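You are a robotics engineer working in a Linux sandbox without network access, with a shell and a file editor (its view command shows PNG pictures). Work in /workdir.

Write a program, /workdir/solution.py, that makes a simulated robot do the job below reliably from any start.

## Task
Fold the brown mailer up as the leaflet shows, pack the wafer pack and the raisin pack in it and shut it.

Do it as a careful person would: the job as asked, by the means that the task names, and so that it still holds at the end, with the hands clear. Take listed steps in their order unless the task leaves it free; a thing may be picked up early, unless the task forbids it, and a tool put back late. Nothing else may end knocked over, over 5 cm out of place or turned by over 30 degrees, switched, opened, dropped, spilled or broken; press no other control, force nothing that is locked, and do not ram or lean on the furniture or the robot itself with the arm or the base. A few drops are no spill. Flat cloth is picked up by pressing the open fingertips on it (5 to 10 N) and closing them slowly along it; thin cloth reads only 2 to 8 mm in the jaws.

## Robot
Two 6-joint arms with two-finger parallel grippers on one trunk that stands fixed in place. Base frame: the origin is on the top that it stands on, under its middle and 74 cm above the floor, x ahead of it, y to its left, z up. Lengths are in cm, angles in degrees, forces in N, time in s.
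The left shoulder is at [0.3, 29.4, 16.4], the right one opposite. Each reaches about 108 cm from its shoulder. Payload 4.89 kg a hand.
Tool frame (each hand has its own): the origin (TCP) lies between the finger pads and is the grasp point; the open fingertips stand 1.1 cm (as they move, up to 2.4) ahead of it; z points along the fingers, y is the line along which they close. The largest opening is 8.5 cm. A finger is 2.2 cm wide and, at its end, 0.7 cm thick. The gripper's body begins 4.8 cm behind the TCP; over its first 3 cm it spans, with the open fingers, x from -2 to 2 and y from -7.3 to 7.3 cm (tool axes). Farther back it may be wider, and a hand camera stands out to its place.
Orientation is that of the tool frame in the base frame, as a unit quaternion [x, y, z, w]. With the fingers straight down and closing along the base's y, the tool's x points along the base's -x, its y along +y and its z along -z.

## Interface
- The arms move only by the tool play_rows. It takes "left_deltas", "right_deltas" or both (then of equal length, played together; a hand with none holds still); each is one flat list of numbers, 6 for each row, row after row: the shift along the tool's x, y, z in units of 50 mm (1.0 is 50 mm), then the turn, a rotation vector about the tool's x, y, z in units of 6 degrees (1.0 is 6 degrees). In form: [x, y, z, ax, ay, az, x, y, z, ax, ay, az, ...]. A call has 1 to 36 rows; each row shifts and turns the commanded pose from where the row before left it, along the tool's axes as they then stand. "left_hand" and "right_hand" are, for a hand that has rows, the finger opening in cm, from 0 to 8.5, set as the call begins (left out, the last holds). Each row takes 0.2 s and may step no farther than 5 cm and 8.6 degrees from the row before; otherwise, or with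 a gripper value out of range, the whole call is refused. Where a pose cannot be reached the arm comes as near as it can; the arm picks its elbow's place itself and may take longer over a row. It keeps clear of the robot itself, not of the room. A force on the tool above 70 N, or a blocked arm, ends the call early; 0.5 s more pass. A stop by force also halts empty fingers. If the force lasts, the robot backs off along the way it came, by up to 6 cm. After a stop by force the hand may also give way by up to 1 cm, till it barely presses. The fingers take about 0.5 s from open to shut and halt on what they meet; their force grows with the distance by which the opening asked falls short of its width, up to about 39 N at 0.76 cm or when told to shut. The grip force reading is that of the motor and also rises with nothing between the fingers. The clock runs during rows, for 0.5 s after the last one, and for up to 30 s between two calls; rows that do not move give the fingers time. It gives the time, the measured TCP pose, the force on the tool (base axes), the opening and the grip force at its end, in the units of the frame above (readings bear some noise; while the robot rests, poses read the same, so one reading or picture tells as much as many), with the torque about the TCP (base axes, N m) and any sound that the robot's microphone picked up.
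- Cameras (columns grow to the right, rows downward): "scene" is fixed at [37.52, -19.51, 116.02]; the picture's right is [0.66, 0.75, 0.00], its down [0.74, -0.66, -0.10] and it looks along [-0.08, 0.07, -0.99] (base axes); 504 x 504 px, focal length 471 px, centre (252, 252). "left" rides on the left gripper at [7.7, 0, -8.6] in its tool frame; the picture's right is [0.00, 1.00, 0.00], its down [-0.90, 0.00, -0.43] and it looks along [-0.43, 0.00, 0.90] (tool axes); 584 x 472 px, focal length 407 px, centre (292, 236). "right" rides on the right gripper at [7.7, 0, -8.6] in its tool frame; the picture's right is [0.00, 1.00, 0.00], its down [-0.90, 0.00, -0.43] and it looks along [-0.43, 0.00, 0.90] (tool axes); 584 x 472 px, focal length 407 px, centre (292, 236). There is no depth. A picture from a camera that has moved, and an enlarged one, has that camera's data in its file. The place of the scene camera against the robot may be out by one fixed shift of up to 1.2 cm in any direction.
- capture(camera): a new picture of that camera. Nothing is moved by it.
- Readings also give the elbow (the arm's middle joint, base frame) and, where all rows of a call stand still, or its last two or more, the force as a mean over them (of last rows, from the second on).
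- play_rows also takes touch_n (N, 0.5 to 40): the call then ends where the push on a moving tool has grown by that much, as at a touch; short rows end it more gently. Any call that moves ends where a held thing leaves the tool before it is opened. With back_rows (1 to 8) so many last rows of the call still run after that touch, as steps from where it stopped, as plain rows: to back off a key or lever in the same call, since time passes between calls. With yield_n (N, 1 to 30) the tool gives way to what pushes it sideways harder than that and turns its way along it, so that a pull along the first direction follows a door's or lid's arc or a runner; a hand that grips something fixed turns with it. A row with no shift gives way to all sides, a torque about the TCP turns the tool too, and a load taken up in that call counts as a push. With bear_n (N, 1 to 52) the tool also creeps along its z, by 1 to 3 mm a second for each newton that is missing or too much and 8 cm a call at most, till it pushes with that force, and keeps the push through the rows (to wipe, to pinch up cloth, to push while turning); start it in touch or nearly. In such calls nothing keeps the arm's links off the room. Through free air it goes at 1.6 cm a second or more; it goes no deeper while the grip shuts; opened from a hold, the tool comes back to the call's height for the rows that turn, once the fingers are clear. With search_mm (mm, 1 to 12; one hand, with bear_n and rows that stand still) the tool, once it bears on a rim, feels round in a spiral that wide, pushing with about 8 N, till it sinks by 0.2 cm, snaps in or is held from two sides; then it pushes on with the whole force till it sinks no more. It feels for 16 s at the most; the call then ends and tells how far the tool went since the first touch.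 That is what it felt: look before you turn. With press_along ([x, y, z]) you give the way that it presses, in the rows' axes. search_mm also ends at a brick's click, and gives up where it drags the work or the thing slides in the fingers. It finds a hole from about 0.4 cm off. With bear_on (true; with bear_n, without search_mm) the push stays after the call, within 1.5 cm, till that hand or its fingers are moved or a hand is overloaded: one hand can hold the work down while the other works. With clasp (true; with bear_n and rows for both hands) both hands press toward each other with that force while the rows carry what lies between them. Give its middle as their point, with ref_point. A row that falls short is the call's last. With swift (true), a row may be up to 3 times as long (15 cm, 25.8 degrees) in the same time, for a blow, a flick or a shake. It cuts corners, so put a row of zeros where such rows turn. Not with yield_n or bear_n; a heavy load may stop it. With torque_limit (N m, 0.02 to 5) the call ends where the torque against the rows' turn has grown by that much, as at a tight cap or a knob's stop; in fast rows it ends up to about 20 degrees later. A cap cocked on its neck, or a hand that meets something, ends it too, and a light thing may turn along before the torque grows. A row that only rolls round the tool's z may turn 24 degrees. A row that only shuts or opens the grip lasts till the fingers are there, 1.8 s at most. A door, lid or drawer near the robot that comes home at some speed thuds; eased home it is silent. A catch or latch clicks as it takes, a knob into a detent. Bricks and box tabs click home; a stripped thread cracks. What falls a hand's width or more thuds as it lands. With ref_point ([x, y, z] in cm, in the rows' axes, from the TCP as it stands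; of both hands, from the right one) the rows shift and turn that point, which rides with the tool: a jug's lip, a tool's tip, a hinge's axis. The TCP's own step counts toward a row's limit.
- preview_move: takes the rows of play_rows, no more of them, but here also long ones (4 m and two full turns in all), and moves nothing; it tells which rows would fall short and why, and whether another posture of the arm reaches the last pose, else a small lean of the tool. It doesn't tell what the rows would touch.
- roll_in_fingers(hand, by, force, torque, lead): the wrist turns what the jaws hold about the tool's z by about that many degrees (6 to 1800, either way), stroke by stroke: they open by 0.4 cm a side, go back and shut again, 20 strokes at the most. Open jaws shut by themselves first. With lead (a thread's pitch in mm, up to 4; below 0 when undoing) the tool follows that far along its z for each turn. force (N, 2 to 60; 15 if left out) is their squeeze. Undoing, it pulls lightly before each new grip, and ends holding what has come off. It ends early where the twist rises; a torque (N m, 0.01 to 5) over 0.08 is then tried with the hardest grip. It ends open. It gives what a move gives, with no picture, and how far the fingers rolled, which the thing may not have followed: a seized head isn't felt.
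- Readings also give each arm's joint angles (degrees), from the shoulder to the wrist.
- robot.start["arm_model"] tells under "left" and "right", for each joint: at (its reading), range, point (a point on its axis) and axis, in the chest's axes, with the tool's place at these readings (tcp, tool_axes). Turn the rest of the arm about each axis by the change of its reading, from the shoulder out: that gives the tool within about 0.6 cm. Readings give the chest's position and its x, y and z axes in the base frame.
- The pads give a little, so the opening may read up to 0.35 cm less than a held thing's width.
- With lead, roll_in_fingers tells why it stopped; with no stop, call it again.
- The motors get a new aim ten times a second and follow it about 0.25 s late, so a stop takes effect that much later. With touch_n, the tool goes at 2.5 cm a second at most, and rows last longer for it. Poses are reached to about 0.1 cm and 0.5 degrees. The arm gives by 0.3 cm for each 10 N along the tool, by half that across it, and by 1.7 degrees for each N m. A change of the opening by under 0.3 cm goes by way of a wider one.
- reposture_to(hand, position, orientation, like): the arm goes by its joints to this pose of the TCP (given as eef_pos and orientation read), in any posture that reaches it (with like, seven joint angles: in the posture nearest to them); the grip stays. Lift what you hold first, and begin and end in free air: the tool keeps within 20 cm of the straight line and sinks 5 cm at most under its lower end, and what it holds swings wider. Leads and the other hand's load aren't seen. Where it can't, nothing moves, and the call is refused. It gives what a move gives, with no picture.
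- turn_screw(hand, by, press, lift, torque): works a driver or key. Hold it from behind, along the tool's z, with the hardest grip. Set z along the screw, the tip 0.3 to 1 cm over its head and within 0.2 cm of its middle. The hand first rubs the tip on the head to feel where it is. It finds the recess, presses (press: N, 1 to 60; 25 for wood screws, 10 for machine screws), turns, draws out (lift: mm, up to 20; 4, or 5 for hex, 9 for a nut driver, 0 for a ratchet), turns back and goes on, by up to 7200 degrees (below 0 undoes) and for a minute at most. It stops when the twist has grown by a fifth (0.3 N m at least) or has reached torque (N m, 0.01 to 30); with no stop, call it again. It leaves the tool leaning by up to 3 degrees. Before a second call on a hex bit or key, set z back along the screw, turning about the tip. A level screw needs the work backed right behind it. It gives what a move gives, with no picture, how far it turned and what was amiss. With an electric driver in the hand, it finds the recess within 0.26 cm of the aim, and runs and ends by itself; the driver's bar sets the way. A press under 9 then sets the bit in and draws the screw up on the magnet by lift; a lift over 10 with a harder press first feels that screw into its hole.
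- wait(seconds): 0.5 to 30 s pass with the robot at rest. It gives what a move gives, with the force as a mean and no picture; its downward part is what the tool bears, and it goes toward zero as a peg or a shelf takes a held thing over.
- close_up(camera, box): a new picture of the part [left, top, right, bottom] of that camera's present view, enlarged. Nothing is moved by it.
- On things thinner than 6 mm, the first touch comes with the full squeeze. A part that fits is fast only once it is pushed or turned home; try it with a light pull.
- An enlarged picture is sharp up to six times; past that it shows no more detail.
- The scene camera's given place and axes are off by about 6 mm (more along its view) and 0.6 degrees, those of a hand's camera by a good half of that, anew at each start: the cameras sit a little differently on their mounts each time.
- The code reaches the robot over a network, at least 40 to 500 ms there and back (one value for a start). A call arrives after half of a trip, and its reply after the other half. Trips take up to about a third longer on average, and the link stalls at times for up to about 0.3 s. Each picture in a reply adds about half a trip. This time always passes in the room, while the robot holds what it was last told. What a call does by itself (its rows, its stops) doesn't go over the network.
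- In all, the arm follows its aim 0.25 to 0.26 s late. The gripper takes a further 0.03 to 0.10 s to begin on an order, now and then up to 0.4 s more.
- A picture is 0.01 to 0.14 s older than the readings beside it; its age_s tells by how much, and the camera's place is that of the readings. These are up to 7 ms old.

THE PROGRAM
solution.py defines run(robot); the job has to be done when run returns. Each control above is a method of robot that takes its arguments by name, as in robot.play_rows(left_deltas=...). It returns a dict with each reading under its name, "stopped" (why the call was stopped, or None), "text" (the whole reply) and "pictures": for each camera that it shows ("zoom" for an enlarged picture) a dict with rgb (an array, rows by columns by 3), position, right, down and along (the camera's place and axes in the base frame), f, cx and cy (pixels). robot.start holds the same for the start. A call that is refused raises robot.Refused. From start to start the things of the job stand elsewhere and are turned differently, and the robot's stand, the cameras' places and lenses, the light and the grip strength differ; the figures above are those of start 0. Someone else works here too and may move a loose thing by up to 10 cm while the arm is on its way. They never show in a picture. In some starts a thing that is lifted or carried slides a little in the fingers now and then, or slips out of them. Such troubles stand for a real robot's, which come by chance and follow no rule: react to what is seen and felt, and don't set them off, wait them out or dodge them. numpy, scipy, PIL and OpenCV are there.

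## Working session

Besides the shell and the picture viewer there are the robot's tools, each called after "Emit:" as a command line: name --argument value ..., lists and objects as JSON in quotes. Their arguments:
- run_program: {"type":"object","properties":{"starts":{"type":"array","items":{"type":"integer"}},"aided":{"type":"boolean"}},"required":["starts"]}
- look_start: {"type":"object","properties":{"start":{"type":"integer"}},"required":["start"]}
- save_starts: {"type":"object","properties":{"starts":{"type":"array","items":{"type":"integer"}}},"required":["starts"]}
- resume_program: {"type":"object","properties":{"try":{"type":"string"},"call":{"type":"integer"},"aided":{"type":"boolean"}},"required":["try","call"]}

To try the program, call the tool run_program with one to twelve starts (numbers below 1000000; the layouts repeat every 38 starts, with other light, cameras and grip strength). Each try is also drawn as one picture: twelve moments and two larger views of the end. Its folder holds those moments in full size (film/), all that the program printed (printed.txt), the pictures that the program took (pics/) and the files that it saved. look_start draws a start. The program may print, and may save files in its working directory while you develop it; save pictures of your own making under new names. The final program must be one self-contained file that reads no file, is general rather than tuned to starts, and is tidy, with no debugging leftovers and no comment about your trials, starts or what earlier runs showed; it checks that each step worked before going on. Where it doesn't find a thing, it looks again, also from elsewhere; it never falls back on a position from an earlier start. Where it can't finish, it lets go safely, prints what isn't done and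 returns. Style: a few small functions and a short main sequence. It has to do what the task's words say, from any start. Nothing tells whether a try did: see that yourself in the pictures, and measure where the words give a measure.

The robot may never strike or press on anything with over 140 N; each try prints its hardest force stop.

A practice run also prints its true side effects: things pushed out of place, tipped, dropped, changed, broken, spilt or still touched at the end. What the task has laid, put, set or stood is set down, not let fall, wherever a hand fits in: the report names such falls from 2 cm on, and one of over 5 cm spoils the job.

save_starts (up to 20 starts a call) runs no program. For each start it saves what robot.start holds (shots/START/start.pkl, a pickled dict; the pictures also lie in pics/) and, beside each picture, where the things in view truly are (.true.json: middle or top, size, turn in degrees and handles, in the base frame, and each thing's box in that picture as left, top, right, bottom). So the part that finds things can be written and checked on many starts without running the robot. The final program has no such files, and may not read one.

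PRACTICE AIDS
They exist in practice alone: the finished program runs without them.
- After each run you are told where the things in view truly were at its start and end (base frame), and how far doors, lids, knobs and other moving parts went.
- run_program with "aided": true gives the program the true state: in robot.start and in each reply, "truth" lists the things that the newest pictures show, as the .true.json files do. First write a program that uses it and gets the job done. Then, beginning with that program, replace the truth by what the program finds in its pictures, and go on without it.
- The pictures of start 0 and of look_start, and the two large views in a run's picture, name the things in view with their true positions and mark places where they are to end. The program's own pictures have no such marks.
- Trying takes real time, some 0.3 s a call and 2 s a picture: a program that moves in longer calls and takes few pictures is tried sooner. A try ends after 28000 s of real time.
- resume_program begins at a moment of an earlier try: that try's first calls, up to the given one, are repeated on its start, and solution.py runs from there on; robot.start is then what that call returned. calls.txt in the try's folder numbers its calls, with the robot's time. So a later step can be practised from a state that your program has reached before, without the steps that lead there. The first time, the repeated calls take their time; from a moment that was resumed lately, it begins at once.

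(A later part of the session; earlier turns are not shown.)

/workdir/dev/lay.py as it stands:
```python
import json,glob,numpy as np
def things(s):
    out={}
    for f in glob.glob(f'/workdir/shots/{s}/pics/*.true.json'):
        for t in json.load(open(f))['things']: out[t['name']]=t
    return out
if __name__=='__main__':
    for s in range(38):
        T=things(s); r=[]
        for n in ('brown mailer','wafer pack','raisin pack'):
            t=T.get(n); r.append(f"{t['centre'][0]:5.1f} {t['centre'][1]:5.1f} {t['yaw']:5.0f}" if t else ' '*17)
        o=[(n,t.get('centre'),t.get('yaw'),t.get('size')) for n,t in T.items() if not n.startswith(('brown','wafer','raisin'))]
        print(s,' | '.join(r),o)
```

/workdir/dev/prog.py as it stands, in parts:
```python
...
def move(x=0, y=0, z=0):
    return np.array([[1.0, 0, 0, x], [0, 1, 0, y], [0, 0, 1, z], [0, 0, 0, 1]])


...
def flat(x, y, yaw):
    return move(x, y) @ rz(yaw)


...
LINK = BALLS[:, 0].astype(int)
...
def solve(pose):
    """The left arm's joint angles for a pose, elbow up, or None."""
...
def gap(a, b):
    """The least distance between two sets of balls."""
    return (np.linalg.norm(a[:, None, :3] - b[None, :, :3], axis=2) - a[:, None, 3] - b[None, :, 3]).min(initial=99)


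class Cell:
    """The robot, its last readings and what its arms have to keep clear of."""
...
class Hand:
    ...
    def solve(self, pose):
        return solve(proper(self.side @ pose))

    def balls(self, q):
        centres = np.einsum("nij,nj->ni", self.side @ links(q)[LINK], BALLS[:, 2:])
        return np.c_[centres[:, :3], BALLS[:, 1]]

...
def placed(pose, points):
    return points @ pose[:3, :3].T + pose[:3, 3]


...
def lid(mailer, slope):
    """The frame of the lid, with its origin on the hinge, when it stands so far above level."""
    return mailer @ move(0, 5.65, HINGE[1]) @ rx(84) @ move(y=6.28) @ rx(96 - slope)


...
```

```bash
cd /workdir && sed -n 820,1200p dev/prog.py
```

```text
            nudge(cell, mailer)
            continue
        hand, pose, flap, path = plan
        hand.make_way([pose])
        hold(hand.other, mailer, inv(mailer) @ pose)
        if attempt > 2 or (abs(fit(cell.look("scene"), shape, before) - before)[:3] < (1.2, 1.2, 3)).all():
            break
    else:
        raise Failure("the blank could not be brought within reach")
    drawn = flap.crease
    scoop(hand, flap)
    take(hand, flap)
    path = [pose @ inv(path[0]) @ flap.crease @ inv(drawn) @ path[0] for pose in path]
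    hand.go(path[0], cm=1, deg=5)
    hand.other.make_way(path)
    hand.go(*path, cm=1.5, deg=4)
    hand.back_off(4, 4)
    return ways[hand][-1]


def fetch(cell):
    """Brings the blank beside the post, lid to the rear and front wall half raised.

    Returns the hand on that side, the blank's frame, and whether it lay backwards; then its tuck flap is raised too.
    """
    mailer = find_blank(cell, blank_shape())
    # The table stands in a corner: the leaflet and a wall are beyond the lid, and the room is open at the blank's +X.
    (x, y, _), reach, backwards = unflat(mailer), placed(mailer, BLANK)[:, 0], int(mailer[0, 1] > 0)
    near = cell.hands[backwards]
    if backwards:
        cell.leaflet_feet = [max(34.5, reach.max() - 2)]
        cell.walls = np.array([[-99, -95], [max(60.5, x + 53), max(62, y + 60)]])
    else:
        cell.leaflet_feet = [min(-6.5, reach.min() + 1)]
        cell.walls = np.array([[min(-28, x - 53), min(-62, y - 60)], [99, 95]])
    packs = {name: find_pack(cell, name) for name in PACKS}
    if backwards:
        place = drag_blank(cell, blank_shape(), mailer, {hand: [hand.mirror(place) for place in HALF_TURN] for hand in cell.hands}, packs)
        mailer = find_blank(cell, blank_shape(flap=50), place)
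    place = near.mirror(STATIONS[backwards][0])
    drag_blank(cell, blank_shape(flap=50 * backwards), mailer, dict.fromkeys(cell.hands, [place]), packs)
    mailer = find_blank(cell, blank_shape(50, 50 * backwards), place)
    check((abs(unflat(mailer) - place) < (2, 2, 5)).all(), "the blank did not follow the hand")
    return near, near.facing(mailer), backwards


# ---------------------------------------------------------------- front and back wall

def pusher(crease, camera, lean, angle, radius=4.8):
    """Shut fingers against the outside of a wall that stands at that angle."""
    half = 1.1 if camera == 0 else 0.7
    x, z = HINGE + radius * polar(angle) + (0.15 + half * abs(polar(angle + lean)[1])) * polar(angle - 90)
    return crease @ tips((x, 0, z), down(camera, 0, lean))


def overbend(hand, crease, camera, leans, start):
    """Bends a wall so far past upright that it springs back to upright. crease() is its crease's frame."""
    def at(angle):
        return pusher(crease(), camera, np.interp(angle, (55, 100, 135), leans), angle)
    angle = top = 156
    hand.go(*[at(a) for a in (55, 70, 85, 100, 115, 130, 140) if a >= start], cm=1.2)
    for _ in range(5):
        hand.go(at(angle), cm=0.3, still=3)
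        short = np.degrees((inv(crease()) @ (hand.pose - at(top)))[[0, 2], 3] @ polar(top - 90) / 4.8)
        if short < 1.4 or np.linalg.norm(hand.force) > 40:
            break
        angle += min(5, short + 1)
    check(short < 6 and np.linalg.norm(hand.force) > 2, "a wall could not be bent over")
    hand.cell.wait(2)
    hand.go(*[at(a) for a in (145, 130, 115, 100, 85, 70)], cm=1.5)


def raise_back_wall(hand, mailer, flap_is_flat):
    """Lifts the lid by the tuck flap, and with it the back wall, then bends the wall over from behind."""
    hand.make_way()
    held = hold(hand.other, mailer, hold_pose(-3.5, -2.5, -90, 35))
    flap = Flap(held() @ flat(-3, 22.89, 90), 5.66, -1)
    if flap_is_flat:
        scoop(hand, flap)
    else:
        hand.travel(flap.under(25), 5)
    take(hand, flap)

    def lifted(angle):
        return move(*mailer[:3, :3] @ (0, *17.24 * (polar(angle) - (1, 0)))) @ flap.pinch()

    def behind(y, z, lean):
        return held() @ tips((-5, y, z), down(90, 90, lean))
    hand.go(*map(lifted, (10, 20, 35, 55, 75, 88, 100, 108)), cm=1.5)
    hand.cell.wait(3)
    hand.go(*map(lifted, (88, 75, 65)), cm=2)
    check(hand.opening > 0.1, "the lid slipped from the jaws")
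    hand.back_off(5)
    hand.cell.height = HIGH
    hand.travel(behind(26, 9, 12), 0, 26)
    hand.go(behind(24, 4.5, 12), behind(18, 4.5, 5), behind(10, 4.5, 0), cm=2)
    overbend(hand, lambda: held() @ flat(-5, 5.65, 90), 0, (0, 0, 30), 100)
    hand.go(behind(19, 4.5, 0), behind(24, 9, 12), behind(24, 26, 12))
    return held()


def raise_front_wall(hand, mailer):
    held = hold(hand.other, mailer, hold_pose(-16.5, 0, 180, 20))
    hand.travel(pusher(held() @ flat(-2, -5.65, -90), 90, 0, 25, 7), 0)
    overbend(hand, lambda: held() @ flat(-2, -5.65, -90), 90, (2, 20, 20), 55)
    hand.go(move(z=10) @ hand.aim)
    return held()


# ---------------------------------------------------------------- ears and side walls

# The shut fingertips' x, y, z; the wrist's lean outward and to the front; the camera's azimuth.
BACK_EAR = [(14.7, 10.3, 1.8, 38, 19, 0), (12.9, 10, 1.5, 43, 19, 0), (13.0, 7.8, 1.5, 45, 9, 0), (13.3, 6.2, 1.7, 46, 8, 0),
            (13.1, 4.2, 1.9, 45, 18, -12), (12.0, 2.6, 2.1, 36, 26, -40), (10.4, 1.9, 2.2, 24, 26, -70),
            (8.8, 1.9, 2.2, 18, 25, -90), (7.3, 2.5, 2.2, 18, 23, -90), (6.4, 3.8, 2.2, 18, 22, -90)]
FRONT_EAR = [(10.3, -9.7, 1.3, 5, -2, -90), (11.2, -8.6, 1.3, 5, 1, -90), (12.8, -6.9, 1.3, 10, 5, -90),
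             (13.3, -4.8, 1.4, 16, 6, -90), (12.4, -2.8, 1.6, 20, 4, -90), (10.2, -2.0, 2.4, 20, 0, -90),
             (9, -1.9, 3, 18, -2, -90), (7.5, -2.3, 3, 17, -4, -90), (6.6, -3.3, 3, 17, -6, -90)]
# The outer and the inner wall's angles while they rise on one pad.
RISE = [(0, 37), (0, 50), (4, 65), (15, 85), (32, 102), (50, 120), (70, 140), (84, 154)]
# The inner fingertip's x and z and the wrist's lean while it rolls the inner wall down.
CURL = [(19.5, 13, 10), (19.3, 8.3, 10), (15.2, 8.6, 10), (10.6, 9.8, 15), (7.7, 8.6, 22), (6.9, 7.3, 25), (6.6, 5.8, 15), (7.0, 4.7, 5)]
FLOOR_HOLD = tips((-6.5, -1, 0.9), rx(16) @ ry(-25) @ down(-90))
WALL_HOLD = tips((-9, 0.3, 2.2), down(90, -90, 30))


def fold_ears(hand, held):
    for keys, height in ((BACK_EAR, HIGH), (FRONT_EAR, 11)):
        path = [tips((x, y, z), rx(front) @ ry(out) @ down(camera)) for x, y, z, out, front, camera in keys]
        hand.travel(held() @ path[0], 0, height)
        for part in path[1:5], path[5:]:
            hand.go(*[held() @ pose for pose in part], cm=1.2)
        hand.cell.wait(2)
        hand.go(*[held() @ pose for pose in (path[-2], path[-3], path[-4], move(z=6) @ path[-4])], cm=1.5)


def roll_side(hand, held):
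    """Raises the outer wall and rolls the inner wall over the ears. Returns held() moved to where the wall was felt."""
    flap = Flap(held() @ move(16.31, -0.2), 6.17, -1)
    drawn = flap.crease
    scoop(hand, flap)

    def felt():
        return held() @ inv(drawn) @ flap.crease

    def wall(y=-0.7):
        return Flap(felt() @ move(y=y), 6.17, -1)
    hand.go(*[wall(-0.2).under(inner, HINGE + (9.33, 0) + 6.98 * polar(outer)) for outer, inner in RISE], cm=0.9)
    hand.cell.wait(1)
    hand.go(*[wall().at(point, 5) for point in ((9, 13), (14, 14.5), (21, 14))], cm=2)
    hand.go(*[wall().at((x, z), lean, 4.3, -1) for x, z, lean in CURL[:2]], opening=4.3)
    for part in CURL[2:4], CURL[4:]:
        hand.go(*[wall().at((x, z), lean, 4.3, -1) for x, z, lean in part], cm=0.8)
    for opening, z in (3.2, 4.2), (2.2, 3.9), (1.4, 3.7), (0, 3.6):
        hand.go(wall().at((9.05, z), 0, opening, 0), cm=0.3, opening=opening)
    check(0.7 < hand.opening < 1.5, "a side wall did not roll over its ears")
    return felt


def seat_tabs(hand, held):
    """Pushes the doubled wall down and pinches it by turns until its tabs click into the floor."""
    def at(z):
        return held() @ tips((9, 3, z), down(-90, -90, 36))
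    hand.grip(2)
    hand.go(at(3.2), cm=0.8, deg=5)
    hand.clicks, pinch, z = 0, True, 2.4
    for _ in range(14):
        if pinch:
            hand.grip(0)
            hand.grip(1.05)
        if hand.clicks >= 2:
            break
        hand.go(at(z), cm=0.2)
        pinch = hand.force[2] > 30 and hand.clicks < 2
        z -= 0.15 if pinch else 0.4
    hand.go(at(3.5), cm=0.5, opening=3)
    hand.go(at(3.5) @ move(z=-7))
    check(hand.clicks, "a side wall's tabs did not click home")


def fold_side(hand, held):
    fold_ears(hand, held)
    held = roll_side(hand, held)
    seat_tabs(hand, held)
    return held()


def take_over(hand, mailer):
    """This hand pinches the finished side wall at the mailer's +X, and the other one lets go."""
    pose = mailer @ FLIP_X @ WALL_HOLD
    hand.travel(pose @ move(z=-7), 4, LOW)
    hand.go(pose)
    hand.grip(0)
    check(0.7 < hand.opening < 1.3, "the jaws missed a side wall")
    if hand.other.opening > 0.2:
        hand.other.back_off(3)
    hand.other.rest()


def slide_box(hand, place, newtons=25):
    """The hand that pinches a side wall slides the box to the other hand's place for it, and holds it down."""
    mailer = hand.other.side @ flat(*place)
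    if hand.force[2] > 8:
        hand.go(move(z=0.03 * hand.force[2]) @ hand.aim, cm=0.3, still=2)
    hand.aim = hand.pose
    hand.go(mailer @ WALL_HOLD, cm=2, deg=4)
    check(hand.opening > 0.7, "the box slipped from the jaws")
    if newtons:
        hand.press(newtons)
    return hand.holding(mailer)


# ---------------------------------------------------------------- the lid

# The middle between the fingertips, across the open lid and out of its plane, while a wing is folded.
WING = [(16, -3.2), (11.9, -3.2), (12, -1.2), (11.7, 0.7), (10.5, 2.3), (8.4, 3.2), (6.5, 3.3), (5.5, 2.5)]
BRACE = move(8.85, 0, 6.9) @ down(0, 0, 24) @ move(1.1) @ tips((0, 0, 0), np.eye(4), 8.5)


def lid(mailer, slope):
    """The frame of the lid, with its origin on the hinge, when it stands so far above level."""
    return mailer @ move(0, 5.65, HINGE[1]) @ rx(84) @ move(y=6.28) @ rx(96 - slope)


def fold_wing(hand, held):
    """Folds a wing flat onto the lid, from where it springs back to square."""
    frame = lid(held(), 114)

    def at(x, out, opening=5):
        return frame @ tips((x, 4.9, out - opening / 2), rz(112) @ rx(-90), opening)
    hand.travel(at(*WING[0]), 5)
    hand.go(*[at(*key) for key in WING[1:]], cm=1)
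    for opening in 3, 1.5, 0.8:
        hand.go(at(5.3, opening / 2 + 0.15, opening), cm=0.5, opening=opening)
    hand.cell.wait(2)
    hand.go(*[at(*key) for key in (*WING[:4:-1], (13, 3.2))], cm=0.8, opening=5)


def fold_tuck_flap(hand, held):
    crease = lid(held(), 116) @ move(4.5, 10.96)

    def at(angle, out=1.2):
        return crease @ rx(angle) @ tips((0, out, 0), rx(90))
    hand.travel(at(0, 8), 7)
    hand.go(at(0))
    hand.grip(0)
    check(hand.opening > 0.1, "the jaws missed the tuck flap")
    hand.go(*map(at, (20, 40, 60, 80, 100, 112)), cm=1.5)
    hand.cell.wait(2)
    hand.go(*map(at, (100, 85, 65)), cm=1.5)
    hand.grip(3.4)
    hand.go(at(65, 7.5), move(z=8) @ at(65, 7.5))


def straddle(mailer, slope, lag):
    """One fingertip on the lid and one on the flap, bent past square; the tool lags behind the lid. Also gives the opening."""
    opening = 3.2 * polar(105)[1] / polar(lag)[0]
    corner = lid(mailer, slope) @ move(2, 11.11, -0.15)
    return corner @ tips((0, *3.2 * polar(105)), rx(90 - lag), opening, 1), opening


def swing_lid(hand, mailer, start):
    """The other hand braces a side wall's rim; this one swings the lid down with the flap held in, and presses it home."""
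    def pressing(slope, steepness=90):
        return lid(mailer, slope) @ tips((2, 7.2, -0.15), rx(90 + slope - steepness), 4.4, -1)

    def at(slope):
        return straddle(mailer, slope, np.interp(slope, (18, 35, 95), (45, 35, 5)))
    hand.make_way()
    hand.other.travel(move(z=0.5) @ mailer @ FLIP_X @ BRACE, 8.5)
    hand.other.press(30)
    pose, opening = at(start)
    hand.travel(pose @ move(z=-6), opening)
    hand.go(pose, cm=1)
    for slope in [slope for slope in (95, 75, 55, 35, 18) if slope < start - 9]:
        hand.go(at(slope + 9)[0], at(slope)[0], cm=1.2, opening=at(slope)[1])
    hand.go(pressing(14, 75), pressing(10), cm=0.7, deg=5)
    hand.go(pressing(-0.5), cm=0.4, still=5)
    hand.go(move(z=4) @ hand.aim, cm=0.8)
    hand.make_way()


def shut(hand, mailer):
    """Swings the lid down until it is seen to stay there."""
    mailer, slope = find_box(hand, mailer, [114])
    for _ in range(3):
        swing_lid(hand, hand.facing(mailer), max(slope, 28) + 2)
        mailer, slope = find_box(hand, mailer, [0, 30, 60])
        if slope < 15:
            return
    raise Failure("the lid does not stay down")


# ---------------------------------------------------------------- packing

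def look_into(hand, mailer, name):
    """The pack's place in the box's frame, or None where it isn't seen there."""
    seen = spot_pack(hand.cell.look(hand.name), name, 1.2)
    place = seen and (inv(mailer) @ seen[0])[:2, 3]
    return place if seen and (abs(place) < (7, 5)).all() else None


def put_in(cell, mailer, name, y, slid):
    """Brings the pack in over a side wall, sets it down at y and slides it back from there. Returns the hand."""
    def deliver(hand, grasp, span, way):
        over, spot = way[-1] @ grasp, move(*mailer[:2, 1] * (y + 4), -2.7) @ way[-1] @ grasp
        poses = [frame @ grasp for frame in way[:5]] + [move(z=6) @ way[4] @ grasp, move(z=6) @ over, move(z=8.5) @ spot]
        if carry(hand, span, poses, spot):
            hand.go(move(*mailer[:2, 1] * slid, 0.1) @ hand.aim, cm=0.5)
        hand.grip(span + 0.8)
        hand.go(raised(hand.aim, 10), raised(over, 12))
        return look_into(hand, mailer, name) is not None
    return move_pack(cell, name, lambda side: [(unflat(mailer)[2], *[(mailer @ move(x, -4))[:2, 3] for x in (20 * side, 0)])], deliver)


def push_back(hand, mailer):
    """Pushes the wafer pack to the back of the box, where the open jaws don't fit."""
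    def at(y, z):
        return mailer @ tips((0, y, z), down(-90, 90, 5))
    hand.travel(at(-3.7, 9), 0)
    hand.go(at(-3.7, 0.9), cm=2)
    hand.go(at(-0.7, 0.9), at(-2.5, 2), cm=0.7)
    hand.go(at(-3.7, 10))


def pack_box(cell, mailer):
    cell.box = np.c_[placed(mailer, np.array([(x, y, z) for x in (-5, 0, 5) for y, z in ((0, 2), (7, 10), (9, 16))])), [6] * 9]
    for hand in cell.hands:
        hand.make_way()
    cell.height = LOW
    push_back(put_in(cell, mailer, "wafer", 0, 0), mailer)
    put_in(cell, mailer, "raisin", -2.7, 0.9).make_way()
    cell.height = HIGH


# ---------------------------------------------------------------- the job

def fold_box(near, mailer, backwards):
    """Folds the walls, the sides and the lid's flaps; returns the box's frame."""
    far, (_, for_side, for_wing, for_packing) = near.other, STATIONS[backwards]
    mailer = raise_front_wall(near, raise_back_wall(near, mailer, not backwards)) @ FLIP_X
    far.rest()
    take_over(far, fold_side(far, hold(near, mailer, FLOOR_HOLD, opening=0)))
    fold_side(near, slide_box(far, for_side))
    near.rest()
    held = slide_box(far, for_wing)
    fold_wing(near, held)
    fold_tuck_flap(near, held)
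    take_over(near, held())
    fold_wing(far, slide_box(near, for_wing))
    far.make_way()
    slide_box(near, for_packing, 0)
    near.back_off(3)
    return flat(*far.mirror(for_packing))


def let_go(cell):
    """Sets down what a hand still carries, opens both hands and draws them back."""
    for hand in cell.hands:
        with contextlib.suppress(Failure, cell.robot.Refused):
            hand.aim = hand.pose
            if hand.opening > 3 and cell.reading[hand.name + "_finger_force"] > 10:
                hand.go(move(z=2 - hand.aim[2, 3]) @ hand.aim, cm=0.5, touch_n=3)
            hand.back_off(min(hand.opening + 2, 8.5), 5)
            hand.make_way()


def run(robot):
    cell = Cell(robot)
    undone = ["folding the mailer", "packing it", "shutting it"]
    try:
        near, mailer, backwards = fetch(cell)
        mailer = fold_box(near, mailer, backwards)
        undone.pop(0)
        pack_box(cell, mailer)
        undone.pop(0)
        shut(near, mailer)
        near.make_way()
    except (Failure, robot.Refused) as trouble:
        let_go(cell)
        print(f"Not done: {', '.join(undone)} ({trouble})")
```

```bash
cd /workdir && ls runs/079_start71 runs/079_start71/film; cat dev/sol.sh; cat dev/trace_dev.py; cat dev/mock.py
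```

```text
runs/079_start71:
calls.txt
film
film.png
log.txt
pics
printed.txt
replies.pkl
solution.py

runs/079_start71/film:
00_0s.png
01_23s.png
02_38s.png
03_48s.png
04_75s.png
05_96s.png
06_115s.png
07_144s.png
08_175s.png
09_224s.png
10_268s.png
11_328s.png
# usage: sol.sh [try call]
if [ -n "$1" ]; then R="('$1',$2)"; else R=None; fi
cat > /workdir/solution.py <<F
import sys; sys.path.insert(0,'/workdir/dev')
import trace_dev
def run(robot): trace_dev.traced(robot,trace_dev.prog.run,$R)
F
"""logging proxy for practice runs"""
import sys,traceback,re,pickle,numpy as np
sys.path.insert(0,'/workdir/dev')
import prog
SKIP=('run','play','go','fold_box','<lambda>','<listcomp>','<genexpr>','wait','look')
def where():
    st=[f.name for f in traceback.extract_stack() if f.filename.endswith('prog.py')]
    return [n for n in st if n not in SKIP]
f=lambda v,d=1:','.join(f'{x:.{d}f}' for x in v)
def notes(r):
    t=r.get('text','')
    keep=[l.strip() for l in t.split('\n') if l.strip() and not re.match(r'\s*(time_s|left_|right_|chest|truth|picture|stops so far|left joints|right joints|hardest press)',l)]
    return ' | '.join(keep)
class Proxy:
    def __init__(s,robot,resume=None,shots=()):
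        s.old=pickle.load(open(f'/workdir/runs/{resume[0]}/replies.pkl','rb'))[:resume[1]+1] if resume else [('start',{},robot.start)]
        s.rec=s.old[:1]; s.r=robot; s.start=s.old[0][2]; s.Refused=robot.Refused; s.n=0; s.log=open('log.txt','w'); s.ang={}; s.pos={}; s.top=None; s.acc={}; s.shots=shots; s.t=0
    def say(s,*a): print(*a,file=s.log,flush=True)
    def __getattr__(s,name):
        def call(**k):
            w=where(); top='>'.join(w[:2]) if w and w[0] in('fetch','fold_side','pack_box','shut') else (w or [''])[0]
            if top!=s.top:
                s.flush(); s.top=top; s.first=s.n+1
            if s.n+1<len(s.old):
                n0,k0,r=s.old[s.n+1]
                if n0!=name or set(k0)!=set(k) or any(np.shape(k0[a])!=np.shape(k[a]) or (k0[a]!=k[a] if isinstance(k[a],str) else np.abs(np.subtract(k0[a],k[a],dtype=float)).max()>0.02) for a in k): print('DIVERGED at',s.n+1,w); raise SystemExit
            else: r=getattr(s.r,name)(**k)
            s.rec.append((name,k,dict(r)))
            s.n+=1; s.t=r.get('time_s',s.t)
            ch=[]
            for t in r.get('truth') or []:
                n=t['name']
                if 'now' in t:
                    a=''.join(x[0] for x in n.split()[2:]) if n.split()[-1]!='lid' else 'lid'
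                    if abs(t['now']-s.ang.get(a,0))>1.5: s.ang[a]=t['now']; ch.append(f"{a}={t['now']:.0f}"); s.acc[a]=ch[-1]
                elif 'centre' in t and 'yaw' in t and len(n.split())==2:
                    v=np.r_[t['centre'],t['yaw']]; a={'brown':'M','wafer':'W','raisin':'R'}.get(n.split()[0],'Leaf')
                    if a not in s.pos or (abs(v-s.pos[a])>(0.15,0.15,0.15,0.9)).any():
                        s.pos[a]=v; ch.append(f"{a}({f(v[:3])},{v[3]:.0f}"+(f" tilt{t['tilt']}" if t.get('tilt') else '')+')'); s.acc[a]=ch[-1]
            hs=[h for h in('left','right') if h+'_deltas' in k]
            d=' '.join(f"{h[0]}:{f(r[h+'_eef_pos'])} F{f(r[h+'_contact_force'],0)} o{r[h+'_opening']}" for h in hs)
            x=notes(r) if name=='play_rows' else ''
            x=re.sub(r'stopped in row (\d+) \(\w+ hand\): the force on the tool changed.*',r'touch \1',x); x=re.sub(r'stopped in row (\d+) \(\w+ hand\): the held thing left.*',r'left-tool \1',x)
            if x and not re.fullmatch(r'(heard: [click, ]*)?( \| )?((touch|left-tool) \d+)?',x) and s.n+1>len(s.old): print('   !',s.n,w[-2:],x[:260])
            s.say(s.n,'>'.join(w[-2:]),name if name!='play_rows' else '',k.get('camera',''),d,'|',*ch,('!! '+x[:230]) if x else '')
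            return r
        return call
    def flush(s):
        if s.top is not None and s.n+1>=len(s.old): print(f'[{s.first}-{s.n}] {s.t:.0f}s',s.top,*s.acc.values())
        s.acc={}
def watch(P,*names):
    def wrapf(n,fn):
        def g(*a,**k):
            r=fn(*a,**k); v=r[0] if isinstance(r,tuple) and len(r)==2 and isinstance(r[0],np.ndarray) else r
            P.say('    =',n,f(prog.unflat(v),2) if isinstance(v,np.ndarray) and v.shape==(4,4) else f([np.nan if x is None else x for x in v],2) if isinstance(v,(np.ndarray,tuple)) else v,r[1] if v is not r else ''); return r
        return g
    for n in names: setattr(prog,n,wrapf(n,getattr(prog,n)))
def traced(robot,fn,resume=None):
    P=Proxy(robot,resume); watch(P,'fit','find_box','find_blank','spot_pack','search_blank','look_into','land','bear_on_edge')
    lg=prog.let_go
    def let_go(cell):
        e=sys.exc_info()[1]; print('FAILED at call',P.n,repr(e),'@','>'.join(f'{x.name}:{x.lineno}' for x in traceback.extract_tb(e.__traceback__)[1:])); lg(cell)
    prog.let_go=let_go
    try: fn(P)
    except Exception as e:
        print('FAILED',repr(e),'@','>'.join(f'{x.name}:{x.lineno}' for x in traceback.extract_tb(e.__traceback__)[1:]))
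    P.flush(); pickle.dump(P.rec,open('replies.pkl','wb'))
"""kinematic dry run: python dev/mock.py starts..."""
import sys,pickle,time,copy,traceback,json,os; sys.path.insert(0,'/workdir/dev')
import prog
from prog import *
from lay import things
EXTRA=json.load(open('/workdir/dev/extra.json')) if os.path.exists('/workdir/dev/extra.json') else {}
def where():
    st=[f.name for f in traceback.extract_stack() if f.filename.endswith('prog.py')]
    return '>'.join([n for n in st if n not in('run','play','go','fold_box','fold_side','<lambda>')][-3:])
class Robot:
    class Refused(Exception): pass
    def __init__(s,n):
        s.start=pickle.load(open(f'/workdir/shots/{n}/start.pkl','rb')); s.r={k:v for k,v in s.start.items() if k!='pictures'}; s.t=0; s.calls=0; s.low={}
        T=things(n); s.P={k:flat(*T[k+' pack']['centre'][:2],T[k+' pack']['yaw']) if k+' pack' in T else flat(*EXTRA.get(f'{n}{k}',(18,36*(1 if (k=='raisin')==(T['brown mailer']['yaw']>0) else -1),30))) for k in PACKS}
        s.M=flat(*T['brown mailer']['centre'][:2],T['brown mailer']['yaw']); s.leaf=T.get('mailer leaflet'); s.q={}; s.log=[]; s.ext=[0,0]
    def wait(s,seconds): s.t+=seconds+0.3; return s.r
    def play_rows(s,**k):
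        h='left' if 'left_deltas' in k else 'right'; hand=s.cell.hands[h=='right']; R=np.reshape(k[h+'_deltas'],(-1,6)); P=hand.pose; s.t+=0.2*len(R)+0.8; s.calls+=1
        assert len(R)<=36 and np.linalg.norm(R[:,:3],axis=1).max()<=1 and np.linalg.norm(R[:,3:],axis=1).max()<=8.6/6
        oth=hand.other.balls(hand.other.joints); w=where(); feet=s.cell.leaflet_feet; q0=hand.joints
        for r in R:
            D=move(*r[:3]*5); D[:3,:3]=Rotation.from_rotvec(r[3:]*6,degrees=True).as_matrix(); P=P@D
            c=hand.clearances(P,oth); q=hand.solve(P)
            if q is None: print('UNREACHABLE',w); raise SystemExit
            if abs(q-q0).max()>100: c[0]=-50
            q0=q; B=hand.balls(q); s.ext=[min(s.ext[0],(B[:,0]-B[:,3]).min()),max(s.ext[1],(B[:,0]+B[:,3]).max())]
            if s.leaf:
                B=hand.balls(q); L=placed(inv(flat(*s.leaf['centre'][:2],s.leaf['yaw'])),B[:,:3]); c[4]=(np.max([(0.5*L[:,2]-(L[:,1]+9.65))/1.12,L[:,2]-26.5,abs(L[:,0])-21],axis=0)-B[:,3]).min()
            for i,n in enumerate('lim self post other leaf wall box low'.split()):
                if c[i]<-0.6 and s.calls>6 and not (w.startswith(('raise_back','raise_front')) and n=='leaf' and c[i]>-1.2): s.low[(w,h[0],n)]=min(s.low.get((w,h[0],n),9),c[i])
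        s.r=dict(s.r,text='click, click',stopped=None); s.r[h+'_eef_pos']=P[:3,3]; s.r[h+'_orientation']=Rotation.from_matrix(P[:3,:3]).as_quat(); s.r[h+'_contact_force']=[0,0,0]
        if h+'_hand' in k: s.r[h+'_opening']=k[h+'_hand']+(0.7 if 'pick' in w else 0) or (0 if 'hold>travel' in w else 0.9)
        return s.r
def dry(n,verbose=False):
    R=Robot(n); saved=dict(vars(prog)); init=Cell.__init__; look=Cell.look
    def ini(s,r): init(s,r); R.cell=s
    Cell.__init__=ini; Cell.look=lambda s,c:{'cam':c}
    def chk(ok,t):
        if not ok and any(w in t for w in('reach','way','view')): raise Failure(t)
    prog.check=chk; prog.search_blank=lambda p:unflat(R.M); prog.fit=lambda p,s,pl:np.r_[unflat(R.M),0]; prog.match=lambda *a:(1,1)
    prog.spot_pack=lambda p,name,z=0:(R.P[name],True)
    def scoop(hand,flap,height=14):
        hand.travel(flap.at((flap.length+0.5,1.2)),5,height); hand.go(flap.at((flap.length-0.7,0))); hand.go(flap.at(flap.length*polar(68))); hand.go(flap.under(25)); R.t+=14
    prog.scoop=scoop
    def drag(*a,**k):
        p=saved['drag_blank'](*a,**k); R.M=flat(*p); return p
    prog.drag_blank=drag
    def pack(cell,m): R.M=m; saved['pack_box'](cell,m)
    prog.pack_box=pack
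    def lg(cell): raise
    prog.let_go=lg
    def plan(near,mailer,places):
        r=saved['plan_drag'](near,mailer,places)
        if r: F=inv(near.facing(mailer)); t=F@r[1]@[0,0,1.1,1]; R.log.append(f"DRAG{near.name[0]}({t[0]:.0f},{t[1]:.0f})@{(F@r[2].crease)[0,3]:.0f}/{np.degrees(np.arcsin(-r[3][0][2,2])):.0f}")
        return r
    prog.plan_drag=plan
    def nudge(cell,m):
        saved['nudge'](cell,m); spot=m@move(y=14 if m[0,1]>0 else -2); way=np.array([18 if m[0,1]>0 else 26,np.clip(spot[1,3],-12,12)])-spot[:2,3]; R.M=move(*0.9*way)@R.M; R.log.append('nudge')
    prog.nudge=nudge
    def pick(name,pack,hand,grasp,span,way):
        r=saved['pick'](name,pack,hand,grasp,span,way)
        if r[0]: R.P[name]=move(z=-3)@way[-1]
        y=abs(way[-1][1,3]); R.log.append(f"{name[0]}{'P' if y>40 else 'H' if y>20 else 'B'}:{hand.name[0]}{np.degrees(np.arccos(-grasp[2,2])):.0f}"+(f"t{wrap(unflat(grasp@ry(0)@rz(90))[2],90):.0f}" if abs(grasp[0,1]*grasp[1,1])>0.01 else '')+('' if r[0] else '!')); return r
    prog.pick=pick
    t=time.time()
    try: prog.run(R); end='ok'
    except Failure as e: end='FAIL '+str(e)+' @'+'>'.join(f.name for f in traceback.extract_tb(e.__traceback__)[2:])
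    vars(prog).update(saved); Cell.__init__=init; Cell.look=look
    print(n,end,f'x{R.ext[0]:.0f}..{R.ext[1]:.0f}',f'{R.t:.0f}s {R.calls} calls cpu {time.time()-t:.0f}',' '.join(R.log),'|',' '.join(f'{w}:{h}:{k}={v:.1f}' for (w,h,k),v in R.low.items()),flush=True)
if __name__=='__main__':
    for n in sys.argv[1:]: dry(int(n))
```

View /workdir/runs/079_start71/film.png

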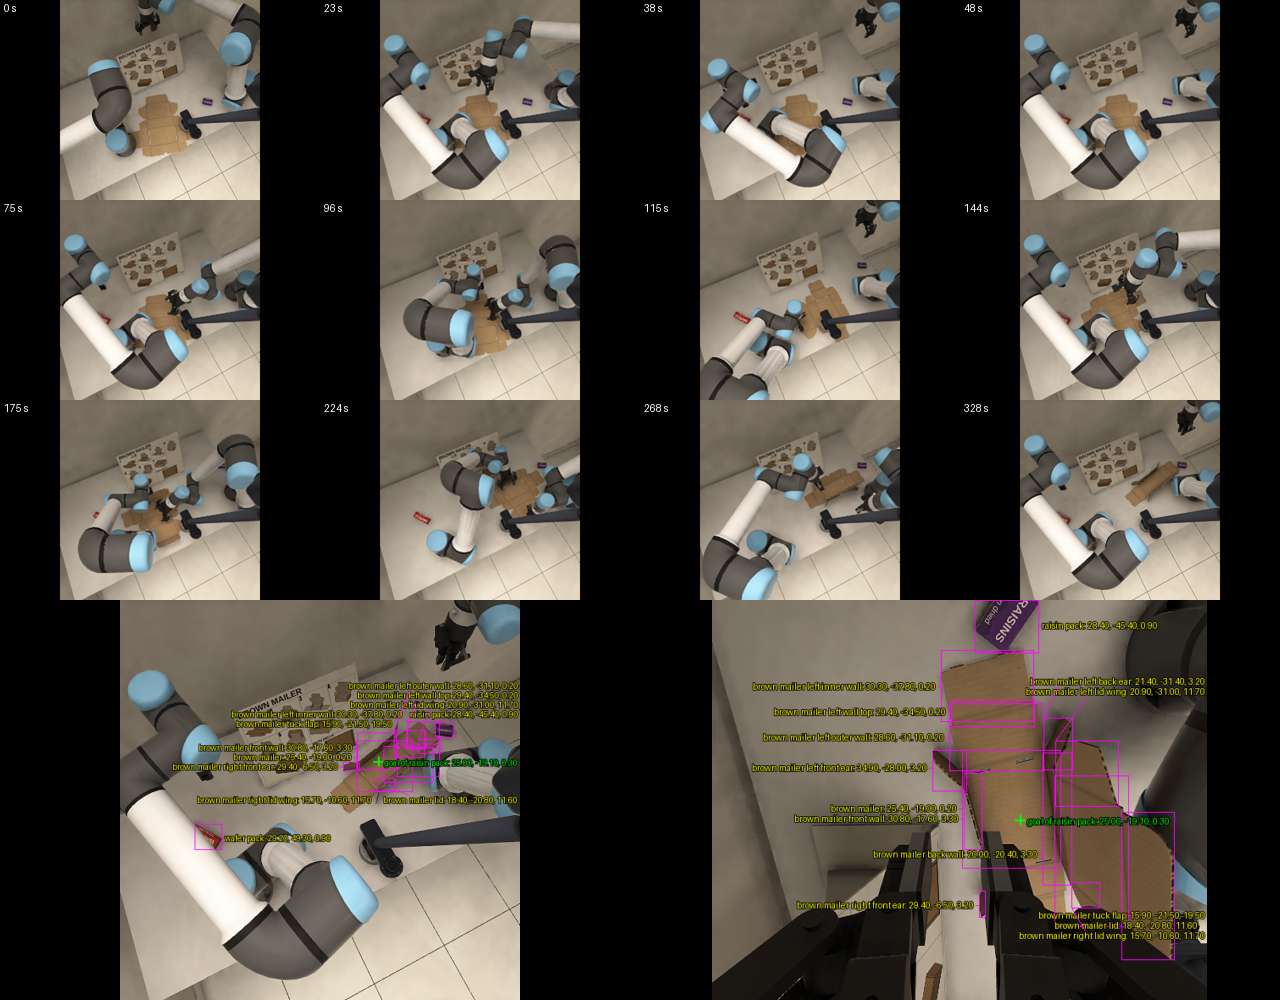

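```bash
cd /workdir && cat runs/079_start71/printed.txt | tail -30; sed -n 138,156p runs/079_start71/calls.txt | cut -c1-200; ls runs/079_start71/pics | tail -20
```

```text
[1-15] 23s fetch>find_blank M(0.9,17.6,0.2,-107) W(29.2,49.3,0.9,37) R(7.9,-20.4,0.9,50) Leaf(46.0,3.1,13.3,-89)
[16-22] 39s fetch>find_pack
[23-63] 123s fetch>drag_blank R(28.1,-45.2,0.9,60) tf=53 M(20.3,14.7,0.2,88)
[64-71] 143s fetch>find_blank
[72-95] 192s fetch>drag_blank fw=44 M(20.4,-17.7,0.2,92)
[96-101] 201s fetch>find_blank tf=41
[102-126] 263s raise_back_wall tf=1 lid=-19 bw=90 rbe=-35 M(20.6,-17.8,0.2,92) lbe=-68
[127-140] 295s raise_front_wall lbe=-35 fw=93 rfe=-34 lfe=-34
[141-142] 299s rest
   ! 145 ['hold', 'travel'] stopped in row 7 (right hand): the force on the tool passed its limit at 70 N (the readings are from after the stop); the commanded pose is now the measured one
FAILED at call 145 Failure('the right arm was stopped: stopped in row 7 (right hand): the force on the tool passed its limit at 70 N (the readings are from after the stop); the commanded pose is now the measured one') @ fold_box:1162>hold:751>travel:321>go:305>play:300>check:22
[143-145] 312s hold M(24.9,-18.9,0.2,102) bw=95 lid=-22 tf=3
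Not done: folding the mailer, packing it, shutting it (the right arm was stopped: stopped in row 7 (right hand): the force on the tool passed its limit at 70 N (the readings are from after the stop); the commanded pose is now the measured one)
[146-154] 328s let_go M(25.4,-19.0,0.2,104) R(28.4,-45.4,0.9,55) bw=91
138 292.1 s wait
139 294.1 s play_rows
140 295.3 s play_rows
141 298.7 s play_rows
142 299.4 s play_rows
143 307.3 s play_rows
144 309.3 s play_rows
145 311.5 s play_rows
146 312.6 s play_rows
147 313.6 s play_rows
148 315.2 s play_rows
149 316.0 s play_rows
150 317.4 s play_rows
151 318.4 s play_rows
152 326.3 s play_rows
153 327.3 s play_rows
154 328.2 s play_rows
028_scene.json
028_scene.png
029_scene.json
029_scene.png
035_right.json
035_right.png
054_scene.json
054_scene.png
086_right.json
086_right.png
090_right.json
090_right.png
091_scene.json
091_scene.png
097_scene.json
097_scene.png
121_left.json
121_left.png
125_left.json
125_left.png
```

```bash
cd /workdir && cat > /tmp/rp.py <<'E'
import sys,pickle; sys.path.insert(0,'/workdir/dev')
from prog import *
run,a,b=sys.argv[1],int(sys.argv[2]),int(sys.argv[3])
rec=pickle.load(open(f'/workdir/runs/{run}/replies.pkl','rb'))
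class R: start=rec[0][2]
cell=Cell(R)
M=flat(*map(float,sys.argv[4].split(',')))
np.set_printoptions(precision=1,suppress=True,linewidth=200)
# lid surface points
L=lid(M,110); pts=placed(L,np.array([(x,y,0) for x in np.linspace(-13.6,13.6,15) for y in np.linspace(0,11,8)]+[(x,y,0) for x in np.linspace(-8,8,9) for y in np.linspace(11,16.6,4)]))
pts=np.c_[pts,np.zeros(len(pts))]
for n in range(a,b+1):
    name,k,r=rec[n]
    if name!='play_rows': continue
    h='left' if 'left_deltas' in k else 'right'; hand=cell.hands[h=='right']
    m=n-1
    while h+'_eef_pos' not in rec[m][2]: m-=1
    cell.reading=rec[m][2]; P=hand.pose
    print('call',n,h)
    for row in np.reshape(k[h+'_deltas'],(-1,6)):
        D=move(*row[:3]*5); D[:3,:3]=Rotation.from_rotvec(row[3:]*6,degrees=True).as_matrix(); P=P@D
        q=hand.solve(P); B=hand.balls(q)
        print(P[:3,3],P[:3,2],q,[round(gap(B[LINK==l],pts),1) for l in (1,2,3,5)])
E
python /tmp/rp.py 079_start71 143 145 20.6,-17.8,92
```

```text
call 143 right
[ 29.2 -15.3  20.9] [-0.1 -0.  -1. ] [ 24.3 -16.7 122.8  98.5  86.7 -68.7] [np.float64(2.8), np.float64(26.6), np.float64(24.1), np.float64(16.1)]
[ 29.2 -15.3  25. ] [-0.1 -0.  -1. ] [ 24.3 -18.1 117.7  91.9  86.7 -68.7] [np.float64(2.8), np.float64(29.2), np.float64(27.7), np.float64(17.7)]
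[ 29.3 -15.3  29.1] [-0.1 -0.  -1. ] [ 24.2 -18.7 112.1  85.7  86.7 -68.8] [np.float64(2.8), np.float64(31.7), np.float64(31.4), np.float64(19.9)]
[ 29.2 -15.8  29.1] [-0.2  0.  -1. ] [ 23.1 -19.3 112.4  85.   86.3 -62.8] [np.float64(2.7), np.float64(31.7), np.float64(31.5), np.float64(19.8)]
[ 29.1 -16.3  29.1] [-0.2  0.  -1. ] [ 22.1 -19.9 112.6  84.3  85.9 -56.8] [np.float64(2.5), np.float64(31.8), np.float64(31.6), np.float64(19.7)]
[ 29.  -16.8  29.1] [-0.2  0.  -1. ] [ 21.  -20.4 112.9  83.5  85.5 -50.9] [np.float64(2.4), np.float64(31.8), np.float64(31.6), np.float64(19.6)]
[ 28.8 -17.3  29.2] [-0.2  0.  -1. ] [ 19.9 -21.  113.2  82.8  85.1 -44.9] [np.float64(2.2), np.float64(31.8), np.float64(31.7), np.float64(19.5)]
[ 28.7 -17.7  29.2] [-0.2  0.  -1. ] [ 18.8 -21.5 113.5  82.1  84.7 -39. ] [np.float64(2.1), np.float64(31.9), np.float64(31.7), np.float64(19.3)]
[ 28.6 -18.2  29.2] [-0.2  0.  -1. ] [ 17.8 -22.1 113.7  81.4  84.3 -33. ] [np.float64(1.9), np.float64(31.9), np.float64(31.8), np.float64(19.2)]
[ 28.4 -18.6  29.2] [-0.2  0.  -1. ] [ 16.7 -22.6 114.   80.7  83.9 -27. ] [np.float64(1.8), np.float64(31.9), np.float64(31.8), np.float64(19.1)]
[ 28.3 -19.   29.2] [-0.2  0.1 -1. ] [ 15.6 -23.2 114.3  80.   83.5 -21.1] [np.float64(1.6), np.float64(31.9), np.float64(31.8), np.float64(18.9)]
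[ 28.1 -19.4  29.2] [-0.2  0.1 -1. ] [ 14.5 -23.8 114.5  79.3  83.1 -15.1] [np.float64(1.4), np.float64(31.9), np.float64(31.9), np.float64(18.7)]
[ 28.  -19.8  29.2] [-0.2  0.1 -1. ] [ 13.4 -24.3 114.8  78.6  82.8  -9.1] [np.float64(1.3), np.float64(31.9), np.float64(31.9), np.float64(18.6)]
[ 27.8 -20.2  29.2] [-0.2  0.1 -1. ] [ 12.4 -24.9 115.1  77.8  82.4  -3.2] [np.float64(1.1), np.float64(31.9), np.float64(31.9), np.float64(18.4)]
[ 27.6 -20.6  29.3] [-0.2  0.1 -1. ] [ 11.3 -25.4 115.4  77.1  82.    2.8] [np.float64(0.9), np.float64(31.9), np.float64(31.9), np.float64(18.2)]
[ 27.4 -20.9  29.3] [-0.2  0.1 -1. ] [ 10.2 -26.  115.6  76.4  81.6   8.8] [np.float64(0.8), np.float64(31.9), np.float64(31.9), np.float64(18.1)]
[ 27.2 -21.2  29.3] [-0.3  0.1 -1. ] [  9.1 -26.6 115.9  75.7  81.2  14.7] [np.float64(0.6), np.float64(31.9), np.float64(31.9), np.float64(17.9)]
[ 27.1 -21.6  29.3] [-0.3  0.1 -1. ] [  8.1 -27.1 116.2  75.   80.8  20.7] [np.float64(0.4), np.float64(31.9), np.float64(31.9), np.float64(17.7)]
[ 26.9 -21.9  29.3] [-0.3  0.1 -1. ] [  7.  -27.7 116.4  74.3  80.4  26.7] [np.float64(0.3), np.float64(31.9), np.float64(31.9), np.float64(17.5)]
[ 26.7 -22.2  29.3] [-0.3  0.1 -1. ] [  5.9 -28.2 116.7  73.6  80.   32.6] [np.float64(0.1), np.float64(31.8), np.float64(31.8), np.float64(17.3)]
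[ 26.5 -22.4  29.3] [-0.3  0.2 -0.9] [  4.9 -28.8 117.   72.9  79.6  38.6] [np.float64(-0.1), np.float64(31.8), np.float64(31.8), np.float64(17.1)]
[ 26.3 -22.7  29.3] [-0.3  0.2 -0.9] [  3.8 -29.4 117.3  72.1  79.2  44.6] [np.float64(-0.4), np.float64(31.7), np.float64(31.8), np.float64(17.0)]
[ 26.1 -22.9  29.3] [-0.3  0.2 -0.9] [  2.7 -29.9 117.5  71.4  78.8  50.5] [np.float64(-0.6), np.float64(31.7), np.float64(31.8), np.float64(16.8)]
[ 25.9 -23.2  29.3] [-0.3  0.2 -0.9] [  1.6 -30.5 117.8  70.7  78.4  56.5] [np.float64(-0.9), np.float64(31.6), np.float64(31.7), np.float64(16.6)]
[ 25.7 -23.4  29.3] [-0.3  0.2 -0.9] [  0.6 -31.  118.1  70.   78.   62.5] [np.float64(-1.2), np.float64(31.6), np.float64(31.7), np.float64(16.4)]
[ 25.5 -23.6  29.3] [-0.3  0.2 -0.9] [ -0.5 -31.6 118.3  69.3  77.6  68.4] [np.float64(-1.4), np.float64(31.5), np.float64(31.7), np.float64(16.2)]
[ 25.3 -23.8  29.3] [-0.3  0.2 -0.9] [ -1.6 -32.2 118.6  68.6  77.2  74.4] [np.float64(-1.7), np.float64(31.5), np.float64(31.6), np.float64(16.0)]
[ 25.1 -24.   29.3] [-0.3  0.2 -0.9] [ -2.7 -32.7 118.9  67.9  76.8  80.4] [np.float64(-1.9), np.float64(31.4), np.float64(31.6), np.float64(15.8)]
[ 24.9 -24.1  29.3] [-0.3  0.3 -0.9] [ -3.7 -33.3 119.2  67.2  76.5  86.3] [np.float64(-2.2), np.float64(31.3), np.float64(31.6), np.float64(15.6)]
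[ 24.7 -24.3  29.3] [-0.3  0.3 -0.9] [ -4.8 -33.8 119.4  66.5  76.1  92.3] [np.float64(-2.5), np.float64(31.2), np.float64(31.5), np.float64(15.4)]
[ 24.5 -24.4  29.2] [-0.3  0.3 -0.9] [ -5.9 -34.4 119.7  65.8  75.7  98.3] [np.float64(-2.8), np.float64(31.1), np.float64(31.5), np.float64(15.3)]
[ 24.4 -24.5  29.2] [-0.3  0.3 -0.9] [ -6.9 -35.  120.   65.   75.3 104.3] [np.float64(-3.1), np.float64(31.0), np.float64(31.4), np.float64(15.1)]
[ 24.2 -24.6  29.2] [-0.3  0.3 -0.9] [ -8.  -35.5 120.2  64.3  74.9 110.2] [np.float64(-3.4), np.float64(30.9), np.float64(31.4), np.float64(14.9)]
[ 24.  -24.8  29.2] [-0.3  0.3 -0.9] [ -9.1 -36.1 120.5  63.6  74.5 116.2] [np.float64(-3.6), np.float64(30.8), np.float64(31.3), np.float64(14.8)]
[ 23.8 -24.8  29.2] [-0.3  0.3 -0.9] [-10.2 -36.6 120.8  62.9  74.1 122.2] [np.float64(-3.9), np.float64(30.7), np.float64(31.3), np.float64(14.6)]
[ 23.7 -24.9  29.2] [-0.3  0.3 -0.9] [-11.2 -37.2 121.1  62.2  73.7 128.1] [np.float64(-4.2), np.float64(30.6), np.float64(31.2), np.float64(14.5)]
call 144 right
[ 23.5 -25.   29.2] [-0.3  0.4 -0.9] [-12.6 -38.  121.4  61.3  73.2 133.9] [np.float64(-4.5), np.float64(30.4), np.float64(31.1), np.float64(14.3)]
[ 23.3 -25.1  29.2] [-0.3  0.4 -0.9] [-13.6 -38.6 121.7  60.6  72.8 139.8] [np.float64(-4.7), np.float64(30.3), np.float64(31.0), np.float64(14.1)]
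[ 23.2 -25.1  29.1] [-0.3  0.4 -0.9] [-14.7 -39.1 121.9  59.9  72.4 145.8] [np.float64(-4.9), np.float64(30.2), np.float64(31.0), np.float64(14.0)]
[ 23.  -25.1  29.1] [-0.3  0.4 -0.9] [-15.8 -39.7 122.2  59.2  72.  151.8] [np.float64(-5.1), np.float64(30.0), np.float64(30.9), np.float64(13.8)]
[ 22.9 -25.2  29.1] [-0.3  0.4 -0.9] [-16.9 -40.2 122.5  58.5  71.6 157.7] [np.float64(-5.1), np.float64(29.9), np.float64(30.8), np.float64(13.7)]
[ 22.9 -25.2  29.1] [-0.3  0.4 -0.9] [-17.2 -40.4 122.6  58.2  71.5 159.7] [np.float64(-5.1), np.float64(29.8), np.float64(30.8), np.float64(13.7)]
[ 22.9 -25.2  29.1] [-0.3  0.4 -0.9] [-17.2 -40.4 122.6  58.2  71.5 159.7] [np.float64(-5.1), np.float64(29.8), np.float64(30.8), np.float64(13.7)]
call 145 right
[ 22.9 -25.1  25.5] [-0.3  0.4 -0.9] [-16.9 -40.9 127.9  63.4  71.6 159.8] [np.float64(-5.1), np.float64(27.9), np.float64(27.5), np.float64(12.4)]
[ 22.9 -25.1  21.8] [-0.3  0.4 -0.9] [-16.9 -40.9 133.3  68.7  71.6 159.9] [np.float64(-5.1), np.float64(25.8), np.float64(24.1), np.float64(11.1)]
[ 22.9 -25.2  18.2] [-0.3  0.4 -0.9] [-16.9 -40.3 138.5  74.6  71.6 159.9] [np.float64(-5.1), np.float64(23.6), np.float64(20.9), np.float64(9.8)]
[ 22.9 -25.2  14.5] [-0.3  0.4 -0.9] [-16.9 -38.8 143.6  81.2  71.7 159.9] [np.float64(-5.1), np.float64(21.6), np.float64(17.8), np.float64(8.6)]
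[ 22.9 -25.2  10.8] [-0.3  0.4 -0.9] [-16.9 -36.  148.4  88.8  71.7 160. ] [np.float64(-5.1), np.float64(19.6), np.float64(14.9), np.float64(7.3)]
[ 22.9 -25.2   7.1] [-0.3  0.4 -0.9] [-16.9 -31.5 152.9  97.9  71.7 160. ] [np.float64(-5.1), np.float64(17.1), np.float64(12.3), np.float64(6.4)]
[ 22.9 -25.2   3.5] [-0.3  0.4 -0.9] [-16.9 -24.5 157.1 109.2  71.7 160. ] [np.float64(-5.1), np.float64(14.6), np.float64(10.2), np.float64(6.8)]
```

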